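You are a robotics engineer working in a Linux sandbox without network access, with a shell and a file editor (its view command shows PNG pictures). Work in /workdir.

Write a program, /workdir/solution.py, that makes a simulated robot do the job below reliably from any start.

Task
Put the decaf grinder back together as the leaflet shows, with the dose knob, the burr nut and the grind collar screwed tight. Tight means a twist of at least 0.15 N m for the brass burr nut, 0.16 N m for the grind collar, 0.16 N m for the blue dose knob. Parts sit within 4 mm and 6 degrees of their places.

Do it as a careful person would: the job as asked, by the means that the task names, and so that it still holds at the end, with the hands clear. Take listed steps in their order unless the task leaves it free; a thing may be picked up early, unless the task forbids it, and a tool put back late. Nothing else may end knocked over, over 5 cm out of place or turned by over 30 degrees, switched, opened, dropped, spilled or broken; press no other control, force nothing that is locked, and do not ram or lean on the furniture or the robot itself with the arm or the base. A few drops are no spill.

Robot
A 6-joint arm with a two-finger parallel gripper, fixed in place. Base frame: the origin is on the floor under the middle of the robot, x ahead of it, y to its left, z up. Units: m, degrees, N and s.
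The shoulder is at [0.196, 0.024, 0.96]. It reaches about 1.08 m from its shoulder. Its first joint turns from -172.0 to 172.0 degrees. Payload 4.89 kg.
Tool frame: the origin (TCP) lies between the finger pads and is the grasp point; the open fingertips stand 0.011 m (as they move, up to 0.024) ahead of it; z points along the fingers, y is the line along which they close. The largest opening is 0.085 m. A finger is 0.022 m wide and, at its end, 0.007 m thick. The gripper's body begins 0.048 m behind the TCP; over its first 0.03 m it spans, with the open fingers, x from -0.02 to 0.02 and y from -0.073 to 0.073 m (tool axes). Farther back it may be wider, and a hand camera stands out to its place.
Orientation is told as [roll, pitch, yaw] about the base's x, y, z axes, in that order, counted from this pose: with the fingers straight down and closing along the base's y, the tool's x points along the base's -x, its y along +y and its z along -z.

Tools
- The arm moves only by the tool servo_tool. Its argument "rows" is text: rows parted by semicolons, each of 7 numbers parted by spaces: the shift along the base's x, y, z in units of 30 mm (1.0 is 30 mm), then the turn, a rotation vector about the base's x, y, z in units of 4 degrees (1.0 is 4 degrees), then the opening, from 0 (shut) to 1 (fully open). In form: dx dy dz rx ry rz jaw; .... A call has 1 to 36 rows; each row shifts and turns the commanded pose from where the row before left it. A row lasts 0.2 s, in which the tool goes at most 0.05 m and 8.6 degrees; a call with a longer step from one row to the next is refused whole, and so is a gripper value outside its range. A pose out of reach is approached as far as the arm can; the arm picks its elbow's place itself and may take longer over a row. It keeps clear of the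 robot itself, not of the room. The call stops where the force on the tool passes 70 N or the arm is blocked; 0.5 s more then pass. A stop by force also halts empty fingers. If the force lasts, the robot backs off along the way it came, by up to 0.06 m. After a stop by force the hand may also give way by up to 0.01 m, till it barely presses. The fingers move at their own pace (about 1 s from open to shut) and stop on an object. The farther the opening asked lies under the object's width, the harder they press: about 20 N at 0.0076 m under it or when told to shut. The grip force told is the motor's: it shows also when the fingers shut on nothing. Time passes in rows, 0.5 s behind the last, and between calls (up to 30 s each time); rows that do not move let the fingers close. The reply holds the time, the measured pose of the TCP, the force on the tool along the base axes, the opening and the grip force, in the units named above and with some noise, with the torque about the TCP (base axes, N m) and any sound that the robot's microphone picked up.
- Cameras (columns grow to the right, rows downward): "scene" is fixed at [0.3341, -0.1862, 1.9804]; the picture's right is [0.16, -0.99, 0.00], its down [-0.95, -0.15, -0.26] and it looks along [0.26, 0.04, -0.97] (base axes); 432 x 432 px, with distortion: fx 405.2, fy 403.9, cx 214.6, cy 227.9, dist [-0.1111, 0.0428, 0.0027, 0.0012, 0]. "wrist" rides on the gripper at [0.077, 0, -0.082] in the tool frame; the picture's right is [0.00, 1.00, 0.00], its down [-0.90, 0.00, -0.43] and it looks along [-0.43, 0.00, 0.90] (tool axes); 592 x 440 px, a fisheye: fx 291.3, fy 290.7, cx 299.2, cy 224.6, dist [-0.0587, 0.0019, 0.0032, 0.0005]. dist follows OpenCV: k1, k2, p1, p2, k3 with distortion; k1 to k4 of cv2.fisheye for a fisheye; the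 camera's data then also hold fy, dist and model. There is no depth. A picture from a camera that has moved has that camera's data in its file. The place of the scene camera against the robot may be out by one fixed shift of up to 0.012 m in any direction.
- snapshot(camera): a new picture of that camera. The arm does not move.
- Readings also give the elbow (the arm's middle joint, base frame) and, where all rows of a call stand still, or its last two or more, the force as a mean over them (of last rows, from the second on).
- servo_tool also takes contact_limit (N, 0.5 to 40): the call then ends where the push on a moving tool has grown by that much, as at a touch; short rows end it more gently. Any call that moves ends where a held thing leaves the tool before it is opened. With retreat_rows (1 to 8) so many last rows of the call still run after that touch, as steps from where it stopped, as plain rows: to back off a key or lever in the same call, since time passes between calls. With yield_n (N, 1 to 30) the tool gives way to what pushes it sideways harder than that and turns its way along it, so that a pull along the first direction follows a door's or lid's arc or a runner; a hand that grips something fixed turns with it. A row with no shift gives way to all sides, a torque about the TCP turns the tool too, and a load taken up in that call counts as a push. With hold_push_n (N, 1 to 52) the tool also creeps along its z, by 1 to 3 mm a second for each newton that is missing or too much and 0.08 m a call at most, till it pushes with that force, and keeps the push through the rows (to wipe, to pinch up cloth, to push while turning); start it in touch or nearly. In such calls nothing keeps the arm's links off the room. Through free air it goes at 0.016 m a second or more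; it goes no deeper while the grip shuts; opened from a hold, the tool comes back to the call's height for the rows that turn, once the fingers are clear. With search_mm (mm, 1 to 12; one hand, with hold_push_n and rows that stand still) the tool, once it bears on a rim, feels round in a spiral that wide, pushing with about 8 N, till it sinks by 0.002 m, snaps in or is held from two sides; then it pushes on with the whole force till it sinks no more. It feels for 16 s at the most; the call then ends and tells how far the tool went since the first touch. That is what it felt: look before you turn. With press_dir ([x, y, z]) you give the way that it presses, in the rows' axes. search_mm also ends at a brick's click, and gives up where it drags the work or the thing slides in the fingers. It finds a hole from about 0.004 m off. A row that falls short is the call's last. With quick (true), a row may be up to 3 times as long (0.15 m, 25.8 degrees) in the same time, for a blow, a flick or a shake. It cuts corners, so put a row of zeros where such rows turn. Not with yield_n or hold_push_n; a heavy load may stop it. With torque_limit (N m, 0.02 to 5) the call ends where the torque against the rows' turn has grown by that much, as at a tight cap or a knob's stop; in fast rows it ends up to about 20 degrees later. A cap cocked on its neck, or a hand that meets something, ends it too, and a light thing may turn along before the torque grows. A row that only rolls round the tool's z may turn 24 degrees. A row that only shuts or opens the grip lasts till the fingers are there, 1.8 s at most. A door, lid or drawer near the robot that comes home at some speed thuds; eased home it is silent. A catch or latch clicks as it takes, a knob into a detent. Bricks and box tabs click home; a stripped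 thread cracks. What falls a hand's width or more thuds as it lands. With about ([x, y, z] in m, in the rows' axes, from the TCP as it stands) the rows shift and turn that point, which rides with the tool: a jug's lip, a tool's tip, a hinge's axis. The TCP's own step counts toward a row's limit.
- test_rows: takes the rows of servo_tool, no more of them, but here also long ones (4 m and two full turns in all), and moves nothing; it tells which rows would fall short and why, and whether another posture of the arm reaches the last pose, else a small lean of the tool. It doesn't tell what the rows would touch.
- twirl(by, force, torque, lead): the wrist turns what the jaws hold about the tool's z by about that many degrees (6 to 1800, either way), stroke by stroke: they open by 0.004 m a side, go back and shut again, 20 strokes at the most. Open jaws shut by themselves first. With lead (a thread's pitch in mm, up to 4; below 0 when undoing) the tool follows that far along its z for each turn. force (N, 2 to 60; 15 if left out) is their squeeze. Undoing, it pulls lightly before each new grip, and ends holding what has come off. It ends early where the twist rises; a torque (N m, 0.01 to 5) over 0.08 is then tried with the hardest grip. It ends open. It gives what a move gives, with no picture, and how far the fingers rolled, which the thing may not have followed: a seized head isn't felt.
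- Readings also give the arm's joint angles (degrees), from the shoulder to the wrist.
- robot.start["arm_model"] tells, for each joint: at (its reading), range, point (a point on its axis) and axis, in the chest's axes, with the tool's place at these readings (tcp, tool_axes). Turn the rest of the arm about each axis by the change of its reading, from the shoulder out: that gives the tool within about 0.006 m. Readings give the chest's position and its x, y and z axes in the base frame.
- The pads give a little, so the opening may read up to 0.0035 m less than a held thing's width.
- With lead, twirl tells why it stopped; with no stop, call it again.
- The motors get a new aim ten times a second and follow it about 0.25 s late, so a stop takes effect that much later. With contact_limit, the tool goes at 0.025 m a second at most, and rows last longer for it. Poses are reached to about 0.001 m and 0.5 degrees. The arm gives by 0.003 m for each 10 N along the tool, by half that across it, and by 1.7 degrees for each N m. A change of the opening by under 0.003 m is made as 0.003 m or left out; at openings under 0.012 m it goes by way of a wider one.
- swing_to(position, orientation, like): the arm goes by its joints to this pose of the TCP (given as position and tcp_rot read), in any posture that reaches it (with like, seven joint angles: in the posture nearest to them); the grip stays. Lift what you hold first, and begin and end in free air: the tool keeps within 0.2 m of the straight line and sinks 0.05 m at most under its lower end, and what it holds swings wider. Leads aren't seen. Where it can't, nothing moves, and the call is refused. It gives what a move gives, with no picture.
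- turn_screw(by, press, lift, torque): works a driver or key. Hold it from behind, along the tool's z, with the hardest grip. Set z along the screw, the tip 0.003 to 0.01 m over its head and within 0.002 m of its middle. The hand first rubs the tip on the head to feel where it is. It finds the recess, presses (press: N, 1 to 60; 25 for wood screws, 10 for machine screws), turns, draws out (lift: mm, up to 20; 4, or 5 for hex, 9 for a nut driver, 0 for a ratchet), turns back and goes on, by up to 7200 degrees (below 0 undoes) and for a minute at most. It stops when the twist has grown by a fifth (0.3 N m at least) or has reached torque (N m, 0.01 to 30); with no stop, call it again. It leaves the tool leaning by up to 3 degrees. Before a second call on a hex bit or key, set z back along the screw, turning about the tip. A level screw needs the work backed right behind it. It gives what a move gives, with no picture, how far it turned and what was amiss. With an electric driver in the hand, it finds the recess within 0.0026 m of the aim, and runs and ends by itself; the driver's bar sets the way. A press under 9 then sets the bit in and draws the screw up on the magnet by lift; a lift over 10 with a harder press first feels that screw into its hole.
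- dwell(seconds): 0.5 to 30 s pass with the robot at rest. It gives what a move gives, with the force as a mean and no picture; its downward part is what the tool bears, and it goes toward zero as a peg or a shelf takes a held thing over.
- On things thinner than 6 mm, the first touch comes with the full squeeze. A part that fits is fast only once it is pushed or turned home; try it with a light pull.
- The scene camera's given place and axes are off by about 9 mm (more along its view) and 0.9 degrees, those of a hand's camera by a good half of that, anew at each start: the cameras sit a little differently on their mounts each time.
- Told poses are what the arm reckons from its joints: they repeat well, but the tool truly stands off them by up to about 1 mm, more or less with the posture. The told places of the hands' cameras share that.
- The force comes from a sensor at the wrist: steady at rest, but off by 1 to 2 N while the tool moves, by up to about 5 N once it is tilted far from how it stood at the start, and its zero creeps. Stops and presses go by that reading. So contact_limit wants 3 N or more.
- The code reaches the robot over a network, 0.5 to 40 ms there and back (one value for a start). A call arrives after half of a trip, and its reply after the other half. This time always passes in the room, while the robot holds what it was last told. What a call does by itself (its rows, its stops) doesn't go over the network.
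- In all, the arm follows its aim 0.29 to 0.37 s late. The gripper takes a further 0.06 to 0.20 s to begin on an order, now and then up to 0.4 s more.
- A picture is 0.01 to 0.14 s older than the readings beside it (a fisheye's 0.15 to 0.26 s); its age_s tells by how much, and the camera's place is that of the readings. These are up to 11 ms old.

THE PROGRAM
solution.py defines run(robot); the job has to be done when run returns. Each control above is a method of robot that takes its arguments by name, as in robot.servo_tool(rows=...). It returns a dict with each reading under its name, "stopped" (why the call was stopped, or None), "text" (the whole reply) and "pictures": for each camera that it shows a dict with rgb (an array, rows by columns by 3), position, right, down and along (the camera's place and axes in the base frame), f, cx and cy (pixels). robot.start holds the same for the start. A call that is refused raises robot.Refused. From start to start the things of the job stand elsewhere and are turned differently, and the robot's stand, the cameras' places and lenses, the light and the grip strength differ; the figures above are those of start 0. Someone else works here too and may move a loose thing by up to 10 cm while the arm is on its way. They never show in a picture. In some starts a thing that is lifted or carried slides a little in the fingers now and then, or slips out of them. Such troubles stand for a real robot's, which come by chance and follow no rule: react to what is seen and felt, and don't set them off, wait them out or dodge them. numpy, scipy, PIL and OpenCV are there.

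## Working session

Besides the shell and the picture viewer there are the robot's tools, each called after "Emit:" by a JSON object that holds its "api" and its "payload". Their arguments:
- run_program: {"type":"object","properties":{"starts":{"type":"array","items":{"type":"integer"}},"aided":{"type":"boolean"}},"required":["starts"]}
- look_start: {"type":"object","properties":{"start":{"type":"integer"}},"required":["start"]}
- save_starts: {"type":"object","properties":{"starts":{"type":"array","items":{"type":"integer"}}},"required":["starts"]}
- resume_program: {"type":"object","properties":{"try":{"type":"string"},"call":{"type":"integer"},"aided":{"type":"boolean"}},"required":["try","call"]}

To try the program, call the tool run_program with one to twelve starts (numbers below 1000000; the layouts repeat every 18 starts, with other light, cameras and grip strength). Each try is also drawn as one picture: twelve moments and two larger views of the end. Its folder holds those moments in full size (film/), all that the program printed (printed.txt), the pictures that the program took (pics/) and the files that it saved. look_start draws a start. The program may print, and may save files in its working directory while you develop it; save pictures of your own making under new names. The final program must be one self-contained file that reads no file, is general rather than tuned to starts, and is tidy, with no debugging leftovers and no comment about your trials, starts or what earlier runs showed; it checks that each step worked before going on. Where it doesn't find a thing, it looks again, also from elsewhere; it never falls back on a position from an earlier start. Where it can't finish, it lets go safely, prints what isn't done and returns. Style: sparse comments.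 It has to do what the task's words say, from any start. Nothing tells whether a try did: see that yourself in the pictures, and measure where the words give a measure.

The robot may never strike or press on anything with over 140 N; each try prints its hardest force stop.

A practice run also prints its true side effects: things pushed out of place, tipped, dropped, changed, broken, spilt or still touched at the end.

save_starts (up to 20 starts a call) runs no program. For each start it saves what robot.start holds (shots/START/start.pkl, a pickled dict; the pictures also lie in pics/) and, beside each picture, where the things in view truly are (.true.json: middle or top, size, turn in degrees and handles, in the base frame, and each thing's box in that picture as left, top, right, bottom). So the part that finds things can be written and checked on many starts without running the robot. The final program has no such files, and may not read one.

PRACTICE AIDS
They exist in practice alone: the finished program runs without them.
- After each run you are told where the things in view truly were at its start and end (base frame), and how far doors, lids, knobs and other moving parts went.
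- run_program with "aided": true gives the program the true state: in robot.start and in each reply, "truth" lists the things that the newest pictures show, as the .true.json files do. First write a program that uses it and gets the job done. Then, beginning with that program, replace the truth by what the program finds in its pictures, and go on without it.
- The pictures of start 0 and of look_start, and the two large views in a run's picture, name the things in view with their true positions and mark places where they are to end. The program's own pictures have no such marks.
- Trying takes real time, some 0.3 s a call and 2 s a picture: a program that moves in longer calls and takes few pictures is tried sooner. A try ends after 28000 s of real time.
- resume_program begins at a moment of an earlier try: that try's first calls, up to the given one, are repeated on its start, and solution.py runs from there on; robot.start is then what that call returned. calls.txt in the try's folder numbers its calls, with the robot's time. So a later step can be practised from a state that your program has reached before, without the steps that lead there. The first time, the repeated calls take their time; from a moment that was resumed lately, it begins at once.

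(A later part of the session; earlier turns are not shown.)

```bash
cd /workdir && cat src/45_find.py src/47_scene.py
```

```text
TRUST = 0.6


class Sweep:
    """What several views show on level planes over a patch of the table."""
    CELL, LEVEL = 2 * MM, 4 * MM

    def __init__(self, views, frame, xs, ys):
        self.views, self.frame, self.cache = views, frame, {}
        self.x, self.y = (lo + np.arange(math.ceil((hi - lo) / self.CELL / 8) * 8) * self.CELL for lo, hi in (xs, ys))

    def layer(self, level, tone):
        """One plane's map of a tone, or its two maps of edge directions, in 127ths."""
        if (level, tone) not in self.cache:
            size = (len(self.x), len(self.y))
            x, y = np.meshgrid(self.x.reshape(-1, 4).mean(1), self.y.reshape(-1, 4).mean(1))
            P = self.frame(np.stack([x, y, 0 * x + level * self.LEVEL], -1))
            total = np.zeros((2 if tone else 3,) + size[::-1], np.float32)
            for v in self.views:
                d = v.camera.p - P
                w = ramp(d[..., 2] / np.linalg.norm(d, axis=2), 0.6, 0.95) * (0.3 / np.linalg.norm(d, axis=2)) ** 2
                if w.any():
                    uv = cv2.resize(np.float32(v.project(P)), size)
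                    w = cv2.resize(np.float32(w), size) * cv2.remap(v.open, uv, None, cv2.INTER_NEAREST)
                    flat = cv2.remap(v.tone(tone) if tone else v.soft, uv, None, cv2.INTER_LINEAR)
                    for sums, values in zip(total, (1, flat) if tone else (1, *edge_directions(flat))):
                        sums += w * values
            self.cache[level, tone] = [np.pad(np.int8(np.round(127 * k / (total[0] + 0.2))), 70) for k in total[1:]]
        return self.cache[level, tone]

    def gather(self, P, tone, weights):
        total = np.zeros((len(self.y), len(self.x)), np.float32)
        for (i, j, k), w in zip(np.round(P / (self.CELL, self.CELL, self.LEVEL)).astype(int), weights):
            for plane, weight in zip(self.layer(k, tone), w):
                window = np.float32(plane[70 + j:70 + j + len(self.y), 70 + i:70 + i + len(self.x)])
                cv2.scaleAdd(window, weight / 127, total, total)
        return np.maximum(total / len(P), 0)

    def score(self, shape, pose):
        """How well the shape, posed so, fits at each cell."""
        P, T, skins = shape.from_above(pose.R[2])
        scores = [self.gather(pose(Q), tone, np.ones((len(Q), 1))) for tone, Q in skins.items()]
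        if 'coil' not in skins:
            scores.append(self.gather(pose(P), None, -doubled(T @ pose.R.T)))
        return np.prod(scores, axis=0) ** (1 / len(scores))

    def candidates(self, shape, poses, count):
        best, which = np.full((len(self.y), len(self.x)), -1.0), 0
        for k, pose in enumerate(poses):
            score = self.score(shape, pose)
            best, which = np.maximum(best, score), np.where(score > best, k, which)
        rows, cols = np.nonzero(best >= cv2.dilate(best, np.ones((9, 9), np.uint8)))
        order = np.argsort(-best[rows, cols])[:count]
        return [(best[j, i], self.frame * poses[which[j, i]].moved(vec(self.x[i], self.y[j])))
                for j, i in zip(rows[order], cols[order])]


def best_views(views, P, count=4):
    def worth(v):
        d = v.camera.p - P.mean(0)
        return ramp(v.shows(P).mean(), 0.2, 0.9) * (ramp(unit(d)[2], 0.45, 0.9) + 0.01) / norm(d)

    ranked = sorted(views, key=worth, reverse=True)[:count]
    return [v for v in ranked if worth(v) > 0.05 * worth(ranked[0])]


def likeness(shape, pose, views, trust=0.0):
    """How well a shape's edges and colours show at a pose, up to 1; trust is the share that edges alone earn."""
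    edges, rims, tones = [], [], []
    for v in views:
        eye = pose.inv()(v.camera.p)
        P, T = shape.outline(eye)
        uv, across = across_edges(lambda Q: v.project(pose(Q)), P, T)
        shown = sample(v.open, uv, cv2.INTER_NEAREST) > 0
        cover = v.paint(shape.solids, pose)
        rim = sample(cover, uv + 2 * across, cv2.INTER_NEAREST) != sample(cover, uv - 2 * across, cv2.INTER_NEAREST)
        strength = (sample(v.grain, uv) * doubled(across)).sum(1)
        edges.append(strength[shown])
        rims.append(strength[shown & rim])
        for tone in sorted(set(shape.tones) - {''}):
            Q = thinned(shape.skin[shape.tones == tone], 150)
            uv = v.project(pose(Q[~shape.hides(Q, eye)]))
            tones.append(sample(v.tone(tone), uv)[sample(v.open, uv, cv2.INTER_NEAREST) > 0])

    def mean(lists):
        return float(sum(k.sum() for k in lists) / (sum(map(len, lists)) + 8))

    return (mean(edges) + mean(rims)) / 2 * (min(trust + mean(tones) / 0.45, 1) if tones else 1)


def refine(shape, pose, views, reaches=(6, 4, 3, 2, 1.5), rise=0.3 * MM, tip=1e-4):
    """The pose that fits the edges best; rise and tip tell how far its height and its tilt are in doubt."""
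    def place(x):
        return pose.turned(cv2.Rodrigues(np.radians(x[3:]))[0], pose(shape.middle)).moved(x[:3])

    targets = [(v, lambda x, v=v: v.camera.inv() * place(x), shape.outline, v.open) for v in views]
    return place(fit_edges(targets, np.zeros(6), (3 * MM, 3 * MM, rise, tip, tip, 4), reaches)[0])


def sag(shape, pose, view, pivot, axis, keyed):
    """The pose of a held thing that may have slid down, tipped about an axis or, if it is keyed, turned."""
    def place(x):
        return pose.turned(spin(axis, x[1]) @ spin(UP, x[2]), pivot).moved(x[0] * UP)

    target = (view, lambda x: view.camera.inv() * place(x), shape.outline, view.open)
    freedoms = [(0, 0)] + [(3, 0)] * int(shape.radius > 22 * MM) + [(0, 4)] * keyed
    best = (0.3, pose)
    for (tip, turn), z in itertools.product(freedoms, (0, -4, -8)):
        for yaw in {0, -1.5 * turn, 1.5 * turn}:
            x = fit_edges([target], (z * MM, 0, yaw), (4 * MM, tip + 0.001, turn + 0.001), (4, 3, 2, 1.5))[0]
            score = likeness(shape, place(x), [view], TRUST) - 8 * abs(x[0]) - 0.015 * (tip + turn)
            best = max(best, (score, place(x)), key=lambda fit: fit[0])
    return best[1]


def match_outline(shape, poses, views, reach=6 * MM, rises=(0,)):
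    """The best of the poses, shifted so that the shape covers what looks like a coil; and how well it does."""
    steps = np.arange(-reach, reach, reach / 20)
    shifts = np.stack(np.meshgrid(steps, steps, rises), -1).reshape(-1, 3)
    best = (-1.0, None)
    for pose in poses:
        scores = []
        for v in views:
            middle = pose(shape.middle)
            half = int(1.6 * shape.radius * v.focal[0] / norm(middle - v.camera.p)) + 3
            centre, uv = v.project(middle), v.project(middle + shifts)
            fine = np.zeros((8 * half + 4,) * 2, np.uint8)
            hull = cv2.convexHull(np.int32(np.round((v.project(pose(shape.corners)) - centre + half) * 4 + 1.5)))
            cv2.polylines(cv2.fillConvexPoly(fine, hull, 255), [hull], True, 255, 7)
            cover = cv2.resize(np.float32(fine), None, fx=0.25, fy=0.25, interpolation=cv2.INTER_AREA)
            slack = int(abs(uv - centre).max()) + 2
            patch = cv2.getRectSubPix(v.tone('coil') * v.open, (2 * (half + slack) + 1,) * 2, tuple(centre))
            match = cv2.matchTemplate(patch, cv2.GaussianBlur(cover, (0, 0), 1.8), cv2.TM_CCOEFF_NORMED)
            scores.append(sample(match, uv - centre + slack, cv2.INTER_CUBIC))
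        score = np.mean(scores, axis=0)
        if score.max() > best[0]:
            best = (float(score.max()), pose.moved(shifts[score.argmax()]))
    return best
SUPPORTS = {'board': ('pin', 'spring'), 'stand': ('hopper',)}
BY_SIZE = (('board', 'pan', 'ring', 'doser lid', 'burr', 'carrier', 'collar', 'hopper', 'hopper lid', 'star'),
           ('stand', 'sweeper', 'knob', 'nut', 'pin', 'guard'), ('spring',))
BACKGROUND = ('leaflet', 'wall')
BOARD_TOP = 8 * MM
TABLE = np.array([(-0.29, 0.39), (-0.59, 0.59)])
PLAUSIBLE, SURE = 0.38, 0.5


def kind_of(name):
    return name.rstrip(' 123')


def resting(shape, R):
    """A shape's pose with the orientation R, on the table and over the origin."""
    return Pose(-(R @ shape.middle) * (1, 1, 0) - (shape.corners @ R.T)[:, 2].min() * UP, R)


def ways_to_rest(kind, tilt):
    """The poses in which a thing rests on the table at a tilt."""
    shape = SHAPES[kind]
    period = PERIODS.get(kind, 1) if tilt == 0 else 180 if kind in REVERSIBLE else 360
    step = min(math.degrees(4.5 * MM / shape.radius), 15) * (2 if tilt and shape.radius > 30 * MM else 1)
    return [resting(shape, spin(UP, yaw) @ spin((0, 1, 0), tilt)) for yaw in np.arange(0, period, step)]


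@functools.cache
def ways_to_lean(kind):
    """Poses at all the tilts in which a thing may be left after a fall."""
    shape = SHAPES[kind]
    step = 30 if shape.radius < 20 * MM else 10 if kind in ('ring', 'doser lid', 'hopper lid', 'collar') else 15
    most = {'pan': 30, 'pin': 180, 'guard': 120, 'hopper': 120}.get(kind, 90)
    turns = [spin(UP, yaw) @ spin((0, 1, 0), tilt) @ spin(UP, roll)
             for tilt in range(0, most + 1, step) for roll in range(0, PERIODS.get(kind, 1), step)
             for yaw in np.linspace(0, 360, int(360 / step * math.sin(math.radians(tilt))) + 1, endpoint=False)]
    return [resting(shape, R) for R in turns]


def footprint(points):
    return cv2.convexHull(np.float32(points[:, :2]))


def inside(outline, p):
    """How far a point lies inside a footprint."""
    return cv2.pointPolygonTest(outline, tuple(p[:2]), True)


class Thing:
    """A thing at a pose. It is perched if it rests on more than the table, the board or the stand."""

    def __init__(self, kind, pose, loose=True, perched=False, score=0.0):
        self.kind, self.shape, self.pose = kind, SHAPES[kind], pose
        self.loose, self.perched, self.score = loose, perched, score

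    @property
    def centre(self):
        return self.pose(self.shape.middle)

    @property
    def corners(self):
        return self.pose(self.shape.corners)

    @property
    def bottom(self):
        return self.corners[:, 2].min()

    @property
    def stable_tilt(self):
        return min((0, *TILTS.get(self.kind, ())), key=lambda tilt: abs(tilt - self.pose.tilt))

    @property
    def askew(self):
        return abs(self.stable_tilt - self.pose.tilt)

    def like(self, pose):
        """The one among the thing's equivalent poses that is nearest to a given pose."""
        own = self.reversed().pose if self.kind in REVERSIBLE and self.pose.axis @ pose.axis < 0 else self.pose
        roll = heading(own.R.T @ pose.R[:, 0])
        return own * Pose(R=spin(UP, roll - wrap(roll, PERIODS.get(self.kind, 1))))

    def reversed(self):
        return Thing(self.kind, self.pose.turned(spin(self.pose.R[:, 1], 180), self.centre), self.loose, self.perched)

    def levelled(self):
        """The pose, tipped to the nearest tilt at which the thing rests on a level top."""
        hinge = toward(heading(self.pose.axis) + 90)
        return self.pose.turned(spin(hinge, self.stable_tilt - self.pose.tilt), self.centre)

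    def distance(self, P):
        return self.shape.distance((P - self.pose.p) @ self.pose.R)

    def gap_to(self, other):
        return other.distance(self.pose(thinned(self.shape.skin, 1500))).min()

    def clashes(self, other):
        """Whether the two take up the same room, by more than a rough find explains."""
        if self.kind in SUPPORTS.get(other.kind, ()) or other.kind in SUPPORTS.get(self.kind, ()):
            return False
        pairs = [(self, other), (other, self)][:1 + other.loose]
        if other.loose and not any(k.perched or k.pose.tilt > 20 or k.kind == 'board' for k in (self, other)):
            return any(inside(footprint(a.corners), b.centre) > -0.6 * inside(footprint(b.corners), b.centre)
                       for a, b in pairs)
        return any(a.gap_to(b) < -4.5 * MM for a, b in pairs) or norm(self.centre - other.centre) < 10 * MM


class Scene:
    """Where the things stand, as far as is known."""

    def __init__(self, grinder):
        self.frame, self.table = grinder, grinder.p[2]
        self.things = {kind: Thing(kind, grinder, loose=False) for kind in ('grinder', *BACKGROUND)}
        self.phantoms = []
        x, y = np.meshgrid(np.arange(-0.26, 0.14, 0.02), np.arange(-0.58, 0.58, 0.02))
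        self.tabletop = grinder(np.c_[x.ravel(), y.ravel(), 0 * x.ravel()])

    def distances(self, points, radii, skip=(), within=0.025):
        """How far some balls are from each of the things that they come near."""
        found = {}
        for name, thing in self.things.items():
            near = np.linalg.norm(points - thing.centre, axis=1) - radii < thing.shape.radius + within
            if name not in skip and near.any():
                found[name] = min(within, (thing.distance(points[near]) - radii[near]).min())
        return found

    def hidden(self, thing, eye):
        """The share of a thing that the others hide from an eye."""
        P = thinned(thing.corners, 30)
        rays = P[:, None] + np.linspace(0.03, 0.9, 30)[:, None] * (eye - P)[:, None]
        blocked = [(other.distance(rays) < -1 * MM).any(1) for other in self.things.values()
                   if other is not thing and other.kind not in BACKGROUND and not other.shape.clear]
        return np.any(blocked, axis=0).mean()

    def neighbours(self, name, within):
        """The loose parts around a thing, the nearest first."""
        gaps = {other: self.things[name].gap_to(thing) for other, thing in self.things.items()
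                if thing.loose and other != name and other not in SUPPORTS}
        return sorted((other for other in gaps if gaps[other] < within), key=gaps.get)

    def patch_around(self, p):
        return np.clip(self.frame.inv()(p)[:2, None] + (-0.2, 0.2), TABLE[:, :1], TABLE[:, 1:])

    def floors(self, thing):
        """The heights of the table, the board or the stand that a thing may rest on where it is."""
        board = self.things.get('board')
        within = inside(footprint(board.corners), thing.centre) if board and thing.kind not in SUPPORTS else -1
        rises = [0] * (within < 4 * MM) + [BOARD_TOP] * (within > -4 * MM)
        return self.table + np.array(rises + [5 * MM] * (thing.kind == 'hopper' and thing.pose.tilt < 10))

    def mask(self, view, skip=(), level=None, edges=True):
        """Closes the parts of a picture that show known things; with a level, just their edges and what is higher."""
        covered = np.zeros_like(view.free)
        for name, thing in self.things.items():
            if name not in skip and name not in BACKGROUND:
                solids = [k for k in thing.shape.solids[name in SUPPORTS:]
                          if level is None or thing.pose(k.hull)[:, 2].max() > level + 15 * MM]
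                view.paint(solids, thing.pose, covered, level or 0.0)
                if edges and len(solids) < len(thing.shape.solids):
                    view.draw(thing.shape, thing.pose, covered)
        if edges:
            view.draw(TABLE_TOP, self.frame, covered)
        view.open = view.free * (1 - cv2.dilate(covered, np.ones((3, 3), np.uint8)))

    def unmask(self, view, name, thing=None, edges=False):
        """Closes the parts of a picture where other things may hide this one."""
        thing = thing or self.things[name]
        raised = thing.perched or thing.bottom > self.table + 14 * MM
        self.mask(view, [name], thing.corners[:, 2].max() if raised else None, edges)

    def examine(self, thing, views, trust=0.0):
        """The thing as it fits the views best near its pose, with a score for how well it shows."""
        kind, shape = thing.kind, thing.shape
        views = best_views(views, thinned(thing.corners, 60))
        if not views:
            return Thing(kind, thing.pose, perched=thing.perched)
        if kind == 'spring':
            return self.examine_spring(thing, views)
        fits = []
        if thing.perched:
            thing = Thing(kind, refine(shape, thing.pose, views, (8, 6, 4, 3, 2, 1.5), 4 * MM, 6))
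            thing = thing.reversed() if kind in REVERSIBLE and thing.pose.tilt > 90 else thing
            fits = [(thing.pose, True, -0.05)]
            thing = Thing(kind, thing.levelled()) if thing.askew < 12 else None
            if thing:
                fits.append((refine(shape, thing.pose, views, rise=4 * MM), True, -0.025))
        for rise in self.floors(thing) - thing.bottom if thing else ():
            if abs(rise) < 5 * MM or not fits:
                fits.append((refine(shape, lifted(thing.pose, rise), views), False, 0))
        best = max((Thing(kind, pose, perched=perched, score=likeness(shape, pose, views, trust) + handicap)
                    for pose, perched, handicap in fits), key=lambda fit: fit.score)
        if kind not in PERIODS and best.pose.tilt < 0.5:
            best.pose = Pose(best.pose.p, self.frame.R)
        return best

    def examine_spring(self, thing, views):
        fits, ways = [], ways_to_rest('spring', 0) + ways_to_rest('spring', 90)
        floors = [(z, False) for z in self.floors(thing) if abs(z - thing.bottom) < 10 * MM]
        for z, perched in floors + [(thing.bottom, True)] * thing.perched:
            poses = [Pose((*thing.centre[:2], z), self.frame.R) * way for way in ways]
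            score, pose = match_outline(thing.shape, poses, views, rises=np.arange(-6, 7, 2) * MM if perched else (0,))
            fits.append(Thing('spring', pose, perched=perched, score=score - 0.02 * perched))
        return max(fits, key=lambda fit: fit.score)

    def rate(self, thing, view):
        """How well one picture shows a thing at its pose."""
        if thing.kind == 'spring':
            return match_outline(thing.shape, [thing.pose], [view], reach=2 * MM)[0]
        return likeness(thing.shape, thing.pose, [view], TRUST)

    def find(self, names, views, patch=TABLE):
        """Looks for things that rest on a patch of the table; the large ones first, to mask them."""
        for kinds in BY_SIZE:
            for count in (3, 8):
                wanted = [name for name in names if kind_of(name) in kinds and name not in self.things]
                if wanted:
                    for view in views:
                        self.mask(view, edges='spring' not in kinds)
                    sweep, found = Sweep(views, self.frame, *patch), []
                    for kind in sorted(set(map(kind_of, wanted))):
                        rises = (0, BOARD_TOP) if kind in SUPPORTS['board'] else (0,)
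                        for tilts in [(0, 90)] if kind == 'spring' else [(tilt,) for tilt in (0, *TILTS.get(kind, ()))]:
                            poses = [lifted(k, z) for tilt in tilts for k in ways_to_rest(kind, tilt) for z in rises]
                            found += self.propose(kind, sweep, poses, count + 3 * (kind == 'spring'), perched=False)
                    self.admit(wanted, found)

    def propose(self, kind, sweep, poses, count, perched):
        for rough, pose in sweep.candidates(SHAPES[kind], poses, count):
            thing = self.examine(Thing(kind, pose, perched=perched), sweep.views)
            shown = max(view.shows(thinned(thing.corners, 100)).mean() for view in sweep.views)
            thing.score = (thing.score * rough - 0.08 if kind == 'spring' else thing.score) * ramp(shown, 0.1, 0.6)
            yield thing

    def storeys(self, patch, margin):
        """The heights over a patch of the table on which something may lie, each with the patch that it spans."""
        found = {(0, 0, 0): patch}
        for name, thing in self.things.items():
            for solid in thing.shape.solids if name not in BACKGROUND else ():
                P = self.frame.inv()(thing.pose(solid.hull))
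                span = np.clip(np.c_[P.min(0) - margin, P.max(0) + margin][:2], patch[:, :1], patch[:, 1:])
                if np.ptp(P[:, :2], axis=0).min() > 15 * MM and np.ptp(span, axis=1).min() > margin:
                    found.setdefault((round(P[:, 2].max() / 0.008) * 0.008, *np.round(P.mean(0)[:2] / 0.05)), span)
        return [(key[0], span) for key, span in found.items()]

    def find_perched(self, name, views, patch):
        """Looks for a thing at any tilt, on the table or on other things; keeps an earlier find if it is better."""
        kind, last = kind_of(name), self.things.pop(name, None)
        found, shape = [last] * bool(last), SHAPES[kind]
        poses = [k for tilt in (0, 90) for k in ways_to_rest(kind, tilt)] if kind == 'spring' else ways_to_lean(kind)
        for height, span in self.storeys(patch, 0.5 * shape.radius):
            for view in views:
                self.mask(view, level=self.table + height + min(shape.height, 20 * MM), edges=kind != 'spring')
            hanging = [lifted(k, height - k.p[2]) for k in poses if k.tilt < 50 and 8 * MM < k.p[2] < height]
            found += self.propose(kind, Sweep(views, self.frame, *span), [lifted(k, height) for k in poses] + hanging,
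                                  2 if height else 5, perched=True)
        self.admit([name], found)

    def find_lost(self, name, views, patch):
        """The likeliest find for a thing that may have fallen, or None."""
        self.find([name], views, patch)
        if name not in self.things or self.things[name].score < SURE:
            self.find_perched(name, views, patch)
        return self.things.pop(name, None)

    def admit(self, names, found):
        """Takes the best of some finds, as far as they can be real, for the things of these names."""
        for thing in sorted(found, key=lambda thing: -thing.score):
            name = next((n for n in names if kind_of(n) == thing.kind and n not in self.things), None)
            if name and thing.score > PLAUSIBLE and self.possible(thing):
                self.things[name] = thing

    def possible(self, thing):
        """Whether a find is borne by something, takes no other thing's room, and is no print or known phantom."""
        others = [other for name, other in self.things.items() if name not in BACKGROUND]
        steady = thing.kind in PERIODS or thing.askew < 12
        borne = steady and abs(thing.bottom - self.table) < 6 * MM or min(map(thing.gap_to, others)) < 8 * MM
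        printed = self.things['leaflet'].distance(thing.centre) < -25 * MM
        refuted = any(k.kind == thing.kind and norm(k.centre - thing.centre) < 12 * MM for k in self.phantoms)
        return borne and not printed and not refuted and not any(map(thing.clashes, others))
```

```bash
cd /workdir && cat src/50_arm.py src/55_hand.py src/58_grip.py
```

```text
SHOULDER = vec(0.06, 0, 0.96)
TWIST_RANGE = 168


class Posture:
    """How the arm stands, elbow up, for a pose of the tool."""
    UPPER, FORE = 0.425, 0.392

    def __init__(self, tool):
        self.wrist, self.axis = tool.p - 0.242 * tool.axis, tool.axis
        out = (self.wrist - SHOULDER) * (1, 1, 0)
        self.bearing = heading(out) - math.degrees(math.asin(0.134 / max(norm(out), 0.134)))
        self.ahead, self.side = toward(self.bearing), toward(self.bearing + 90)
        back = unit(np.cross(self.side, tool.axis))
        self.knuckle = self.wrist + 0.1 * back
        self.span = math.hypot((self.knuckle - SHOULDER) @ self.ahead, self.knuckle[2] - SHOULDER[2])
        self.twist = math.degrees(math.atan2(np.cross(tool.R[:, 0], back) @ tool.axis, back @ tool.R[:, 0]))
        self.in_reach = 0.15 < self.span < self.UPPER + self.FORE - 0.008
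        self.sound = self.in_reach and abs(self.twist) < TWIST_RANGE and abs(self.side @ tool.axis) < 0.9

    def balls(self):
        """Centres and radii of balls that cover the forearm and the wrist."""
        end = self.knuckle - 0.127 * self.side
        cosine = (self.UPPER ** 2 + self.span ** 2 - self.FORE ** 2) / (2 * self.UPPER * self.span)
        rise = math.asin((end[2] - SHOULDER[2]) / self.span) + math.acos(np.clip(cosine, -1, 1))
        elbow = SHOULDER + self.UPPER * (math.cos(rise) * self.ahead + math.sin(rise) * UP)
        centres = [*np.linspace(elbow, end, 8), (end + self.knuckle) / 2, self.knuckle, self.wrist,
                   self.wrist + 0.06 * self.axis]
        return np.array(centres), np.array([48] * 7 + [60, 50, 62, 60, 46]) * MM


def within_reach(pose):
    """The pose, drawn toward the shoulder until the arm reaches it."""
    for _ in range(100):
        posture = Posture(pose)
        if posture.in_reach:
            break
        pose = pose.moved(posture.ahead * math.copysign(5 * MM, 0.5 - posture.span))
    return pose


def split_turn(R):
    """A tool orientation as the rotation vector that tips it and the yaw before that."""
    tip = unit(np.cross(-UP, R[:, 2])) * math.radians(angle_between(-UP, R[:, 2]))
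    return tip, heading((cv2.Rodrigues(-tip)[0] @ R @ FINGERS_DOWN)[:, 0])


def blend(a, b):
    """The degrees of turn from pose a to b within the wrist's range, and the tool's axes at any share of it."""
    tips, yaws = [], []
    for pose in (a, b):
        (tip, yaw), posture = split_turn(pose.R), Posture(pose)
        tips.append(tip)
        yaws.append(posture.bearing + posture.twist + wrap(yaw - posture.bearing - posture.twist))
    swing = math.degrees(norm(tips[1] - tips[0])) + abs(yaws[1] - yaws[0])
    return swing, lambda t: (cv2.Rodrigues(tips[0] + t * (tips[1] - tips[0]))[0]
                             @ tool_axes(yaws[0] + t * (yaws[1] - yaws[0])))


def between(a, b, step=0.048, turn=8.0):
    """Poses that lead straight from a to b."""
    swing, axes = blend(a, b)
    n = max(1, math.ceil(norm(b.p - a.p) / step), math.ceil(swing / turn))
    return [Pose(a.p + t * (b.p - a.p), axes(t)) for t in np.arange(1, n + 1) / n]


def backed(tool, distance):
    return tool.moved(-distance * tool.axis)


def lifted(pose, height):
    return pose.moved(height * UP)
STILL = np.zeros(6)


def row(shift=(0, 0, 0), turn=(0, 0, 0)):
    return np.r_[np.asarray(shift) / 0.03, np.asarray(turn) / 4]


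class Hand:
    """Moves the tool and takes its pictures."""

    def __init__(self, robot):
        self.robot, self.reading = robot, robot.start
        self.jaw, self.mount = 1.0, Pose()
        self.from_camera = told_camera(robot.start['pictures']['wrist']).inv() * self.pose

    @property
    def pose(self):
        R = Rotation.from_euler('xyz', self.reading['tcp_rot'], degrees=True).as_matrix()
        return Pose(self.reading['position'], R @ FINGERS_DOWN)

    @property
    def gap(self):
        return self.reading['finger_gap']

    @property
    def span(self):
        """The widest that the fingers stand or are about to."""
        return max(self.gap, self.jaw * FULL_GAP)

    def look(self):
        picture = self.robot.snapshot(camera='wrist')['pictures']['wrist']
        return View(picture, told_camera(picture) * self.from_camera, self.gap, self.mount)

    def send(self, rows, **options):
        """Runs the rows; returns why they stopped, if they did."""
        for i in range(0, len(rows), 36):
            text = '; '.join(' '.join(f'{v:.5f}' for v in (*r, self.jaw)) for r in rows[i:i + 36])
            self.reading = self.robot.servo_tool(rows=text, **options)
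            if self.reading['stopped']:
                break
        return self.reading['stopped']

    def move(self, *poses, step=0.048, rest=3):
        rows, last = [], self.pose
        for pose in poses:
            if rows and angle_between(rows[-1][:3], pose.p - last.p) > 60:
                rows.append(STILL)
            for now in between(last, pose, step):
                rows.append(row(now.p - last.p, Rotation.from_matrix(now.R @ last.R.T).as_rotvec(degrees=True)))
                last = now
        return self.send(rows + [STILL] * rest)

    def shift(self, by, step=0.02, rest=0, **options):
        n = max(1, math.ceil(norm(by) / step))
        return self.send([row(by / n)] * n + [STILL] * rest, **options)

    def settle(self, pose, point, tolerance=0.35 * MM):
        """Brings the tool to a pose despite the joints' friction; point, in the tool frame, matters most."""
        for _ in range(5):
            miss = pose(point) - self.pose(point)
            turn = Rotation.from_matrix(pose.R @ self.pose.R.T).magnitude()
            there = norm(miss[:2]) < tolerance and abs(miss[2]) < 1.5 * MM and turn < math.radians(0.5)
            if there or norm(self.reading['ft_force'][:2]) > 8 or self.move(pose, step=0.01, rest=1):
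                break

    def set_gap(self, gap):
        self.jaw = float(np.clip(gap / FULL_GAP, 0, 1))
        return self.send([STILL])

    def twirl(self, **options):
        """Turns what is between the fingers; returns how far they rolled and why they stopped, if they did."""
        self.reading = self.robot.twirl(**options)
        self.jaw = self.gap / FULL_GAP
        return self.reading.get('fingers rolled', 0.0), self.reading['stopped'] or ''
class Hold:
    """Where a part is gripped, in mm: a point between the pads, the height that the fingertips come down to, the width,
    and the radius of the wall for a pinch of the wall. A rough hold only serves to move a part elsewhere."""

    def __init__(self, anchor, tips, width, wall=0.0, rough=False):
        self.anchor, self.depth = vec(*anchor) * MM, (anchor[2] - tips) * MM
        self.width, self.wall, self.rough = width * MM, wall * MM, rough
        self.free = self.width + 8 * MM
        self.least = 0.4 * self.width if rough else max(self.width - 4 * MM, self.width / 2)
        self.most = self.width + (7 if wall else 4) * MM


HOLDS = {
    'pan': Hold((-57, 0, 16), 9, 22),
    'star': Hold((0, 0, 20), 14.5, 22),
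    'sweeper': Hold((0, 0, 10), 5, 22),
    'knob': Hold((0, 0, 7), 3, 25),
    'ring': Hold((0, 0, 52), 42, 3, wall=45.5),
    'doser lid': Hold((0, 0, 21), 13.5, 20),
    'burr': Hold((0, 0, 20), 14.5, 22),
    'nut': Hold((0, 0, 7), 3, 20),
    'spring': Hold((0, 0, 8), 4, 11),
    'carrier': Hold((0, 0, 44), 33, 41),
    'collar': Hold((0, 0, 50), 41.5, 54),
    'pin': Hold((0, 0, 37), 30, 14),
    'hopper': Hold((0, 0, 90), 80, 3, wall=53.3),
    'guard': Hold((0, 0, 50), 40, 12),
    'hopper lid': Hold((0, 0, 21), 13.5, 20),
}
# The heights on their axes about which parts that have fallen over can be gripped from any side.
ROUGH_HOLDS = {'sweeper': 8, 'knob': 6, 'nut': 6, 'spring': 8, 'pin': 34, 'hopper': 20, 'guard': 10}
PAD_HALF = 11 * MM
LEANS = (0, 15, -15, 22, 30, -30, 45, -45, -52, 60, -60)
OFFSETS = ((0, 0), (5, 0), (-5, 0), (0, 5), (8, 0), (-8, 0))


class Load(Thing):
    """A thing in the fingers; its pose is in the tool frame."""

    def __init__(self, name, pose, hold):
        super().__init__(kind_of(name), pose)
        self.name, self.hold = name, hold


class Grip:
    """A way to take a thing: the tool's pose, the load that it makes, and how wide the fingers open for it."""

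    def __init__(self, tool, load, opening, cost):
        self.tool, self.load, self.opening, self.cost = tool, load, opening, cost
        self.strain = None

    def resembles(self, other):
        cosines = abs((self.tool.R * other.tool.R).sum(0))
        return norm(self.tool.p - other.tool.p) < 20 * MM and cosines.min() > 0.93


def closing_lines(thing):
    """The thing's hold, with each direction along which the fingers may close on it and the pose to go by."""
    for twin in [thing] + [thing.reversed()] * (thing.kind in REVERSIBLE and thing.pose.tilt > 30):
        pose = twin.pose
        level = pose.R[:, 1] if thing.kind == 'pan' or pose.tilt < 1 else unit(np.cross(UP, pose.axis))
        for roll in range(0, 360, 180 if thing.kind == 'pan' else 15):
            across, y = (spin(pose.axis, angle) @ level for angle in (roll, wrap(roll, 180)))
            if thing.kind not in PERIODS:
                pose = Pose(pose.p, np.c_[np.cross(y, pose.axis), y, pose.axis])
            if abs(across[2]) < 0.6:
                yield HOLDS[thing.kind], across, pose


def rough_lines(thing):
    """Like closing_lines, for holds as wide as a fallen thing is in each level direction."""
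    if thing.kind in ROUGH_HOLDS and thing.pose.tilt > 20:
        height = ROUGH_HOLDS[thing.kind]
        around = thing.pose(thing.shape.skin) - thing.pose(height * MM * UP)
        for yaw in range(0, 360, 15):
            x, y, z = (around @ spin(UP, yaw)).T
            ends = y[(abs(x) < PAD_HALF) & (z < 20 * MM)]
            if abs(ends.min() + ends.max()) < 6 * MM and np.ptp(ends) < 65 * MM:
                yield Hold((0, 0, height), height - 4, np.ptp(ends) / MM, rough=True), toward(yaw + 90), thing.pose


def grips(name, thing, lines, leans=LEANS, offsets=OFFSETS):
    """The grips on a thing where it rests, along some closing lines."""
    floor, deeper = thing.bottom + 1.5 * MM, 6 * MM * (abs(thing.pose.tilt - 90) < 20)
    for (hold, across, pose), lean in itertools.product(lines, leans):
        down = unit(across * across[2] - UP)
        ahead, sign, tip = np.cross(down, across), math.copysign(1, lean), tip_reach(hold.width)
        R = spin(across, -lean) @ np.c_[-ahead, across, down]
        slant = 90 if hold.rough else angle_between(R[:, 2], -pose.axis)
        cost = (abs(lean) + slant * (3 if hold.wall else 1)) / 8 + 15 * abs(across[2]) + 25 * hold.rough
        contact = np.linspace(-1, 1, 11)[:, None] * (hold.depth + 1 * MM) * pose.axis
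        for side, (slide, rise) in itertools.product((-1, 1) if hold.wall else (0,), offsets):
            anchor = pose(hold.anchor) + side * hold.wall * across
            room = (anchor[2] - floor - abs(across[2]) * (hold.width / 2 + 14 * MM)) / -down[2]
            depth = min(hold.depth + deeper, room) - rise * MM
            corner = anchor + depth * down + ahead * (slide * MM - sign * PAD_HALF * math.cos(math.radians(2 * lean)))
            tool = Pose(corner - R @ vec(sign * PAD_HALF, 0, tip), R)
            x, _, z = ((anchor + contact - tool.p) @ R).T
            if depth > 1.5 * MM and np.mean((abs(x) < PAD_HALF) & (z < tip)) > 0.4:
                load = Load(name, tool.inv() * pose, hold)
                for play, extra in ((14, 0), (7, 4)):
                    yield Grip(tool, load, hold.width + play * MM, cost + extra + (abs(slide) + rise) * 0.8)
```

```bash
cd /workdir && cat src/60_plan.py
```

```text
CELL = 0.01
GRID = np.stack(np.meshgrid(np.arange(-0.32, 0.42, CELL), np.arange(-0.62, 0.62, CELL)), -1)
# Where a thing may lie from the camera, ahead and aside for each unit of depth; each with a cost.
SIGHTS = ((0.1, 0, 0), (0.47, 0, 1.2), (0.45, 0.45, 1), (0.45, -0.45, 1), (0, 0.6, 1.5), (0, -0.6, 1.5))


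def cheapest_walk(cost, a, b):
    """The rows and columns of the cheapest walk over a grid from cell a to cell b."""
    cells = np.arange(cost.size).reshape(cost.shape)
    steps = ((cells[:-1], cells[1:], 1), (cells[:, :-1], cells[:, 1:], 1),
             (cells[:-1, :-1], cells[1:, 1:], 1.41), (cells[1:, :-1], cells[:-1, 1:], 1.41))
    i, j, length = np.hstack([[p.ravel(), q.ravel(), np.full(p.size, k)] for p, q, k in steps])
    i, j = i.astype(int), j.astype(int)
    graph = sparse.csr_matrix((length * (cost.flat[i] + cost.flat[j]), (i, j)), shape=(cost.size,) * 2)
    onward = dijkstra(graph, directed=False, indices=cells[b], return_predecessors=True)[1]
    walk = [cells[a]]
    while walk[-1] != cells[b]:
        walk.append(onward[walk[-1]])
    return np.unravel_index(walk, cost.shape)


def turning(a, b):
    """A cost for rolling the wrist from one posture to another."""
    return abs(b.twist - a.twist) / 60 + (b.twist / 120) ** 2 if b.sound else math.inf


class Planner:
    """Chooses grips and routes that keep the arm, the hand and its load clear of the things around."""

    def __init__(self, scene):
        self.scene, self.fumbled = scene, []

    def gaps(self, tool, gap, skip=(), load=None):
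        """The distance from each thing nearby, and from the table."""
        points, radii = hand_balls(round(gap / MM))
        centres, sizes = Posture(tool).balls()
        carried = np.zeros((0, 3)) if load is None else load.pose(thinned(load.shape.skin, 400))
        P = np.vstack([tool(points), centres, tool(carried)])
        r = np.r_[radii, sizes, np.zeros(len(carried))]
        return self.scene.distances(P, r, skip), (P[:, 2] - r).min() - self.scene.table

    def clear(self, poses, gap, load, margin, skip=()):
        """Whether the straight ways between the poses keep a margin from all things."""
        tools = poses[:1] + [tool for a, b in zip(poses, poses[1:]) for tool in between(a, b, step=0.02, turn=12)]
        return all(min(self.gaps(tool, gap, skip, load)[0].values(), default=1) > margin for tool in tools)

    def strain(self, tools, gaps, least, skip):
        """A cost for the tightness of some poses; infinite if one can't be taken."""
        worst = collections.defaultdict(lambda: 1.0)
        if not all(Posture(tool).sound for tool in tools):
            return math.inf
        for tool, gap in zip(tools, gaps):
            distances, height = self.gaps(tool, gap, skip)
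            for name, distance in distances.items():
                worst[name] = min(worst[name], distance)
            if height < 0.8 * MM or any(d < least for name, d in distances.items() if name != 'leaflet'):
                return math.inf
        leaflet = max(0.0, -worst.pop('leaflet', 0.0)) / MM
        return leaflet / 4 + sum(max(0.0, 12 - distance / MM) ** 2 for distance in worst.values()) / 15

    def picking(self, grip):
        """The cost of bringing the fingers around a thing and closing them."""
        load, width = grip.load, grip.load.hold.width
        for gap, back, least in ((grip.opening, 0, 0.8), (grip.opening, 0.02, 0.8), (load.hold.most, 0, 0)):
            points, radii = hand_balls(round(gap / MM))
            if (load.distance(points + (0, 0, tip_reach(width) - tip_reach(gap) - back)) - radii).min() < least * MM:
                return math.inf
        tools = [backed(grip.tool, d) for d in (0, 0, 0.02, 0.045)]
        tools += [within_reach(backed(grip.tool, 0.1)), within_reach(lifted(grip.tool, 0.03))]
        return self.strain(tools, [grip.opening, width] + [grip.opening] * 3 + [width], 2 * MM, [load.name])

    def placing(self, tools, load):
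        """The cost of taking the load through the tool poses, and of letting go at the last."""
        hold, leave = load.hold, [backed(tools[-1], d) for d in (0, 0.02, 0.05)]
        cost = self.strain(leave + tools[::-1], [hold.free] * 3 + [hold.width] * len(tools), 0.8 * MM, [load.name])
        if cost < math.inf and len(tools) > 2 and not self.clear(tools[:-1], hold.width, load, 2.5 * MM, [load.name]):
            return math.inf
        return cost

    def best_path(self, load, tool, paths, bound, known):
        """The cost and the path, out of some with their costs, that suit a load best; no path if none is under bound.

        known keeps the costs that were worked out before.
        """
        best, start, holder = (bound, None), Posture(tool), load.pose.inv()
        for cost, path in paths:
            end = path[-1] * holder
            if cost < best[0] and end.axis[2] < -0.3 and abs(end.R[2, 1]) < 0.6:
                cost += turning(start, Posture(end)) + angle_between(end.axis, -UP) / 9
                if cost < best[0]:
                    key = tuple(np.round(np.r_[load.hold.width, path[0].p, end.p, end.R.ravel() / 20] / MM))
                    if key not in known:
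                        known[key] = self.placing([pose * holder for pose in path], load)
                    if cost + known[key] < best[0]:
                        best = (cost + known[key], path)
        return best

    def ranked(self, options, start):
        """Those of some grips that the arm can take, the likeliest first."""
        options, posture = list(options), Posture(start)
        for grip in options:
            grip.cost += turning(posture, Posture(grip.tool)) + 15 * sum(map(grip.resembles, self.fumbled))
        return sorted((grip for grip in options if grip.cost < math.inf), key=lambda grip: grip.cost)

    def choose(self, options, paths):
        """The best of some grips, with the path to put the thing down by; or None."""
        best, tried, known = (math.inf, None), 0, {}
        for grip in options:
            if grip.cost >= best[0] or tried > 600:
                break
            if grip.strain is None:
                grip.strain = self.picking(grip)
            cost = grip.cost + grip.strain
            if cost < best[0]:
                tried += 20 if best[1] else 1
                extra, path = self.best_path(grip.load, grip.tool, paths, best[0] - cost, known)
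                if path:
                    best = (cost + extra, (grip, path))
        return best[1]

    def free_spots(self, name, thing):
        """A few spots on the table with room around them, not far from a thing."""
        ring = np.array([toward(a) for a in range(0, 360, 30)] + [vec(0, 0)]) * thing.shape.radius * 0.8 + 5 * MM * UP
        ranked, spots = [], []
        for p in self.scene.tabletop:
            x, y, _ = self.scene.frame.inv()(p)
            if 0.42 < norm((p - SHOULDER)[:2]) < 0.8 and x > -0.24 + thing.shape.radius and abs(y) < 0.5:
                distances = self.scene.distances(p + ring, np.zeros(len(ring)), [name], 0.12)
                room = min(min(distances.values(), default=1), 0.06)
                if room > 10 * MM:
                    ranked.append((norm(p - thing.centre) - 10 * room - 4 * distances.get('grinder', 0.12), p))
        for _, p in sorted(ranked, key=lambda pair: pair[0]):
            if len(spots) < 3 and all(norm(p - other) > 0.08 for other in spots):
                spots.append(p)
        return spots

    def awkwardness(self, name, thing):
        """How hard it would be to take a thing that was put down so, and to go on with it."""
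        if thing.kind != 'pan' and thing.pose.tilt < 1:
            return 0.0
        lines = [line for line in closing_lines(thing) if abs(line[1][2]) < 0.1]
        steep = [k for k in grips(name, thing, lines, (22, -30, -52), OFFSETS[:3]) if k.load.pose.axis[2] < -0.75]
        options = self.ranked(steep, Pose(thing.centre, tool_axes(heading(thing.centre - SHOULDER))))
        return next(filter(math.isfinite, (grip.cost + self.picking(grip) for grip in options)), math.inf)

    def detours(self, name, thing):
        """Lists of paths to free spots where a part can be taken anew: upright, or else on its side."""
        spots = self.free_spots(name, thing)
        for tilt in [0] * (thing.kind != 'pin') + list(TILTS.get(thing.kind, ())):
            rest = resting(thing.shape, spin((0, 1, 0), tilt))
            for spot in spots:
                goals = [Pose(spot, spin(UP, yaw)) * rest for yaw in range(0, 360, 15)]
                costs = [self.awkwardness(name, Thing(thing.kind, goal)) for goal in goals]
                yield [(cost + drop, [lifted(goal, 0.025), lifted(goal, drop * MM)])
                       for drop in (0, 3, 6) for cost, goal in zip(costs, goals)]

    def plan_fitting(self, name, paths, start, square):
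        """A grip on a thing with one of the paths, or None; a square grip lies along the thing's axis."""
        thing = self.scene.things[name]
        if (thing.pose.tilt if square else thing.askew) > 3:
            return None
        ways = ((0,), OFFSETS[:1]) if square else (LEANS, OFFSETS)
        return self.choose(self.ranked(grips(name, thing, closing_lines(thing), *ways), start), paths)

    def plan_detour(self, name, start):
        """A grip on a thing with a path to a free spot, or None."""
        thing = self.scene.things[name]
        options = self.ranked(grips(name, thing, [*closing_lines(thing), *rough_lines(thing)]), start)
        return next(filter(None, (self.choose(options, paths) for paths in self.detours(name, thing))), None)

    def vantages(self, thing, gap, count):
        """Poses, clear of everything, from which the camera sees a thing well and from different sides."""
        low = 0.075 if thing.kind == 'spring' else 0.15
        above = vec(*thing.centre[:2], max(self.scene.table + low, thing.corners[:, 2].max() + low * 2 / 3))
        bearing, ways, chosen = Posture(Pose(above, FINGERS_DOWN)).bearing, [], []
        for rise, turn, (ahead, aside, cost) in itertools.product(np.arange(0, 0.3, 0.04), range(-90, 91, 45), SIGHTS):
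            R, depth = tool_axes(bearing + turn), above[2] + rise - LENS[2] - thing.centre[2]
            tool = within_reach(Pose(above + R @ vec(depth * ahead - LENS[0], depth * aside) + rise * UP, R))
            ways.append((cost + rise / 0.04 + abs(turn) / 50, tool))

        @functools.cache
        def hindrance(tool):
            return 8 * self.scene.hidden(thing, tool(LENS)) if self.clear([tool], gap, None, 20 * MM) else math.inf

        for _ in range(count):
            best = (math.inf, None)
            for cost, tool in sorted(ways, key=lambda way: way[0]):
                angles = [angle_between(tool(LENS) - thing.centre, k(LENS) - thing.centre) for k in chosen]
                cost += sum(max(0.0, 28 - angle) / 5 for angle in angles)
                if cost < best[0] and cost + hindrance(tool) < best[0]:
                    best = (cost + hindrance(tool), tool)
            if best[1] is None:
                raise Trouble(f'the {thing.kind} cannot be looked at')
            chosen.append(best[1])
        return chosen[::-1]

    def way_out(self, tool, gap, load):
        """The nearest pose, back along the fingers or to one side, from which the hand can rise straight up."""
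        poses = [backed(tool, back) for back in (0, 0.03, 0.06, 0.1)]
        if load:
            poses += [lifted(tool, 0.01).moved(d * toward(a)) for d in (0.04, 0.08, 0.12) for a in range(0, 360, 30)]
        for margin, pose in itertools.product((1.5 * MM, -3 * MM), map(within_reach, poses)):
            way = [lifted(tool, 4 * MM)] * bool(load) + [lifted(pose, 4 * MM), within_reach(lifted(pose, 0.15))]
            if self.clear(way, gap, load, margin, ['leaflet', *SUPPORTS]):
                return pose
        return tool

    def route(self, start, goal, gap, load):
        """Waypoints from the start to the goal."""
        if not load and self.clear([start, goal], gap, load, 8 * MM):
            return [goal]
        a, b = self.way_out(start, gap, load), self.way_out(goal, gap, load)
        hanging = max(k.p[2] - self.gaps(k, gap, load=load)[1] for k in (a, b))
        ways = [(7 * MM, self.low_way(a, b, gap, load))] if load else []
        ways += [(18 * MM, [within_reach(lifted(k, max(0.0, z - k.p[2]))) for k in (a, b)])
                 for z in hanging + np.arange(0.12, 0.5, 0.02)]
        for margin, way in ways:
            if self.clear(way, gap, load, margin, ['wall']) and self.clear(way, gap, load, 1 * MM):
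                poses = [start, a, *way, b, goal]
                return [k for last, k in zip(poses, poses[1:-1]) if norm(k.p - last.p) > 2 * MM] + [goal]
        raise Trouble('there is no clear way for the hand')

    def headroom(self, tools, gap, load):
        """For each cell of the grid, how high the load's centre has to be for the hand and the load to pass."""
        relief = np.zeros(GRID.shape[:2], np.float32)
        for thing in self.scene.things.values():
            for solid in thing.shape.solids if thing.kind != 'wall' else ():
                P = self.scene.frame.inv()(thing.pose(solid.hull))
                cells = cv2.convexHull(np.int32(np.round((P[:, :2] - GRID[0, 0]) / CELL)))
                relief = np.maximum(relief, cv2.fillConvexPoly(0 * relief, cells, float(P[:, 2].max())))
        points, radii = hand_balls(round(gap / MM))
        balls = []
        for tool in tools:
            wrist, sizes = (k[-3:] for k in Posture(tool).balls())
            P = np.vstack([tool(points), wrist, tool(load.corners)]) - tool(load.centre)
            r = np.r_[radii, sizes, np.zeros(len(load.corners))]
            balls.append([np.hypot(P[:, 0], P[:, 1]) + r, r - P[:, 2]])
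        reach, depth = np.hstack(balls)
        needs = [cv2.dilate(relief, cv2.getStructuringElement(cv2.MORPH_ELLIPSE, (2 * k + 7,) * 2))
                 + depth[reach >= k * CELL].max() for k in range(int(reach.max() / CELL) + 1)]
        return np.max(needs, axis=0) + 14 * MM

    def low_way(self, a, b, gap, load):
        """Waypoints that keep a load as near the bare table as the things on it allow, so that it cannot fall far."""
        frame, axes = self.scene.frame, blend(a, b)[1]
        need = self.headroom([a] + between(a, b, step=1, turn=25), gap, load)
        ends = [frame.inv()(tool(load.centre)) for tool in (a, b)]
        brink = ramp(np.minimum(GRID - TABLE[:, 0], TABLE[:, 1] - GRID).min(2), 0.12, 0.0)
        cost = (1 + (need - need.min()) / 0.015) * (1 + 12 * brink)
        cells = [np.unravel_index(np.linalg.norm(GRID - p[:2], axis=2).argmin(), need.shape) for p in ends]
        walk = cheapest_walk(cost, *cells)
        P = np.c_[GRID[walk], ndimage.grey_closing(ndimage.maximum_filter1d(need[walk], 5), 9)]
        share = np.cumsum(1 / cost[walk]) / np.sum(1 / cost[walk])
        stops = [(vec(*p[:2], max(p[2], P[k, 2])), t) for p, k, t in zip(ends, (0, -1), (0, 1))]
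        stops[1:1] = zip(P[2:-2:2], share[2:-2:2])
        return [within_reach(Pose(frame(p) - axes(t) @ load.centre, axes(t))) for p, t in stops]
```

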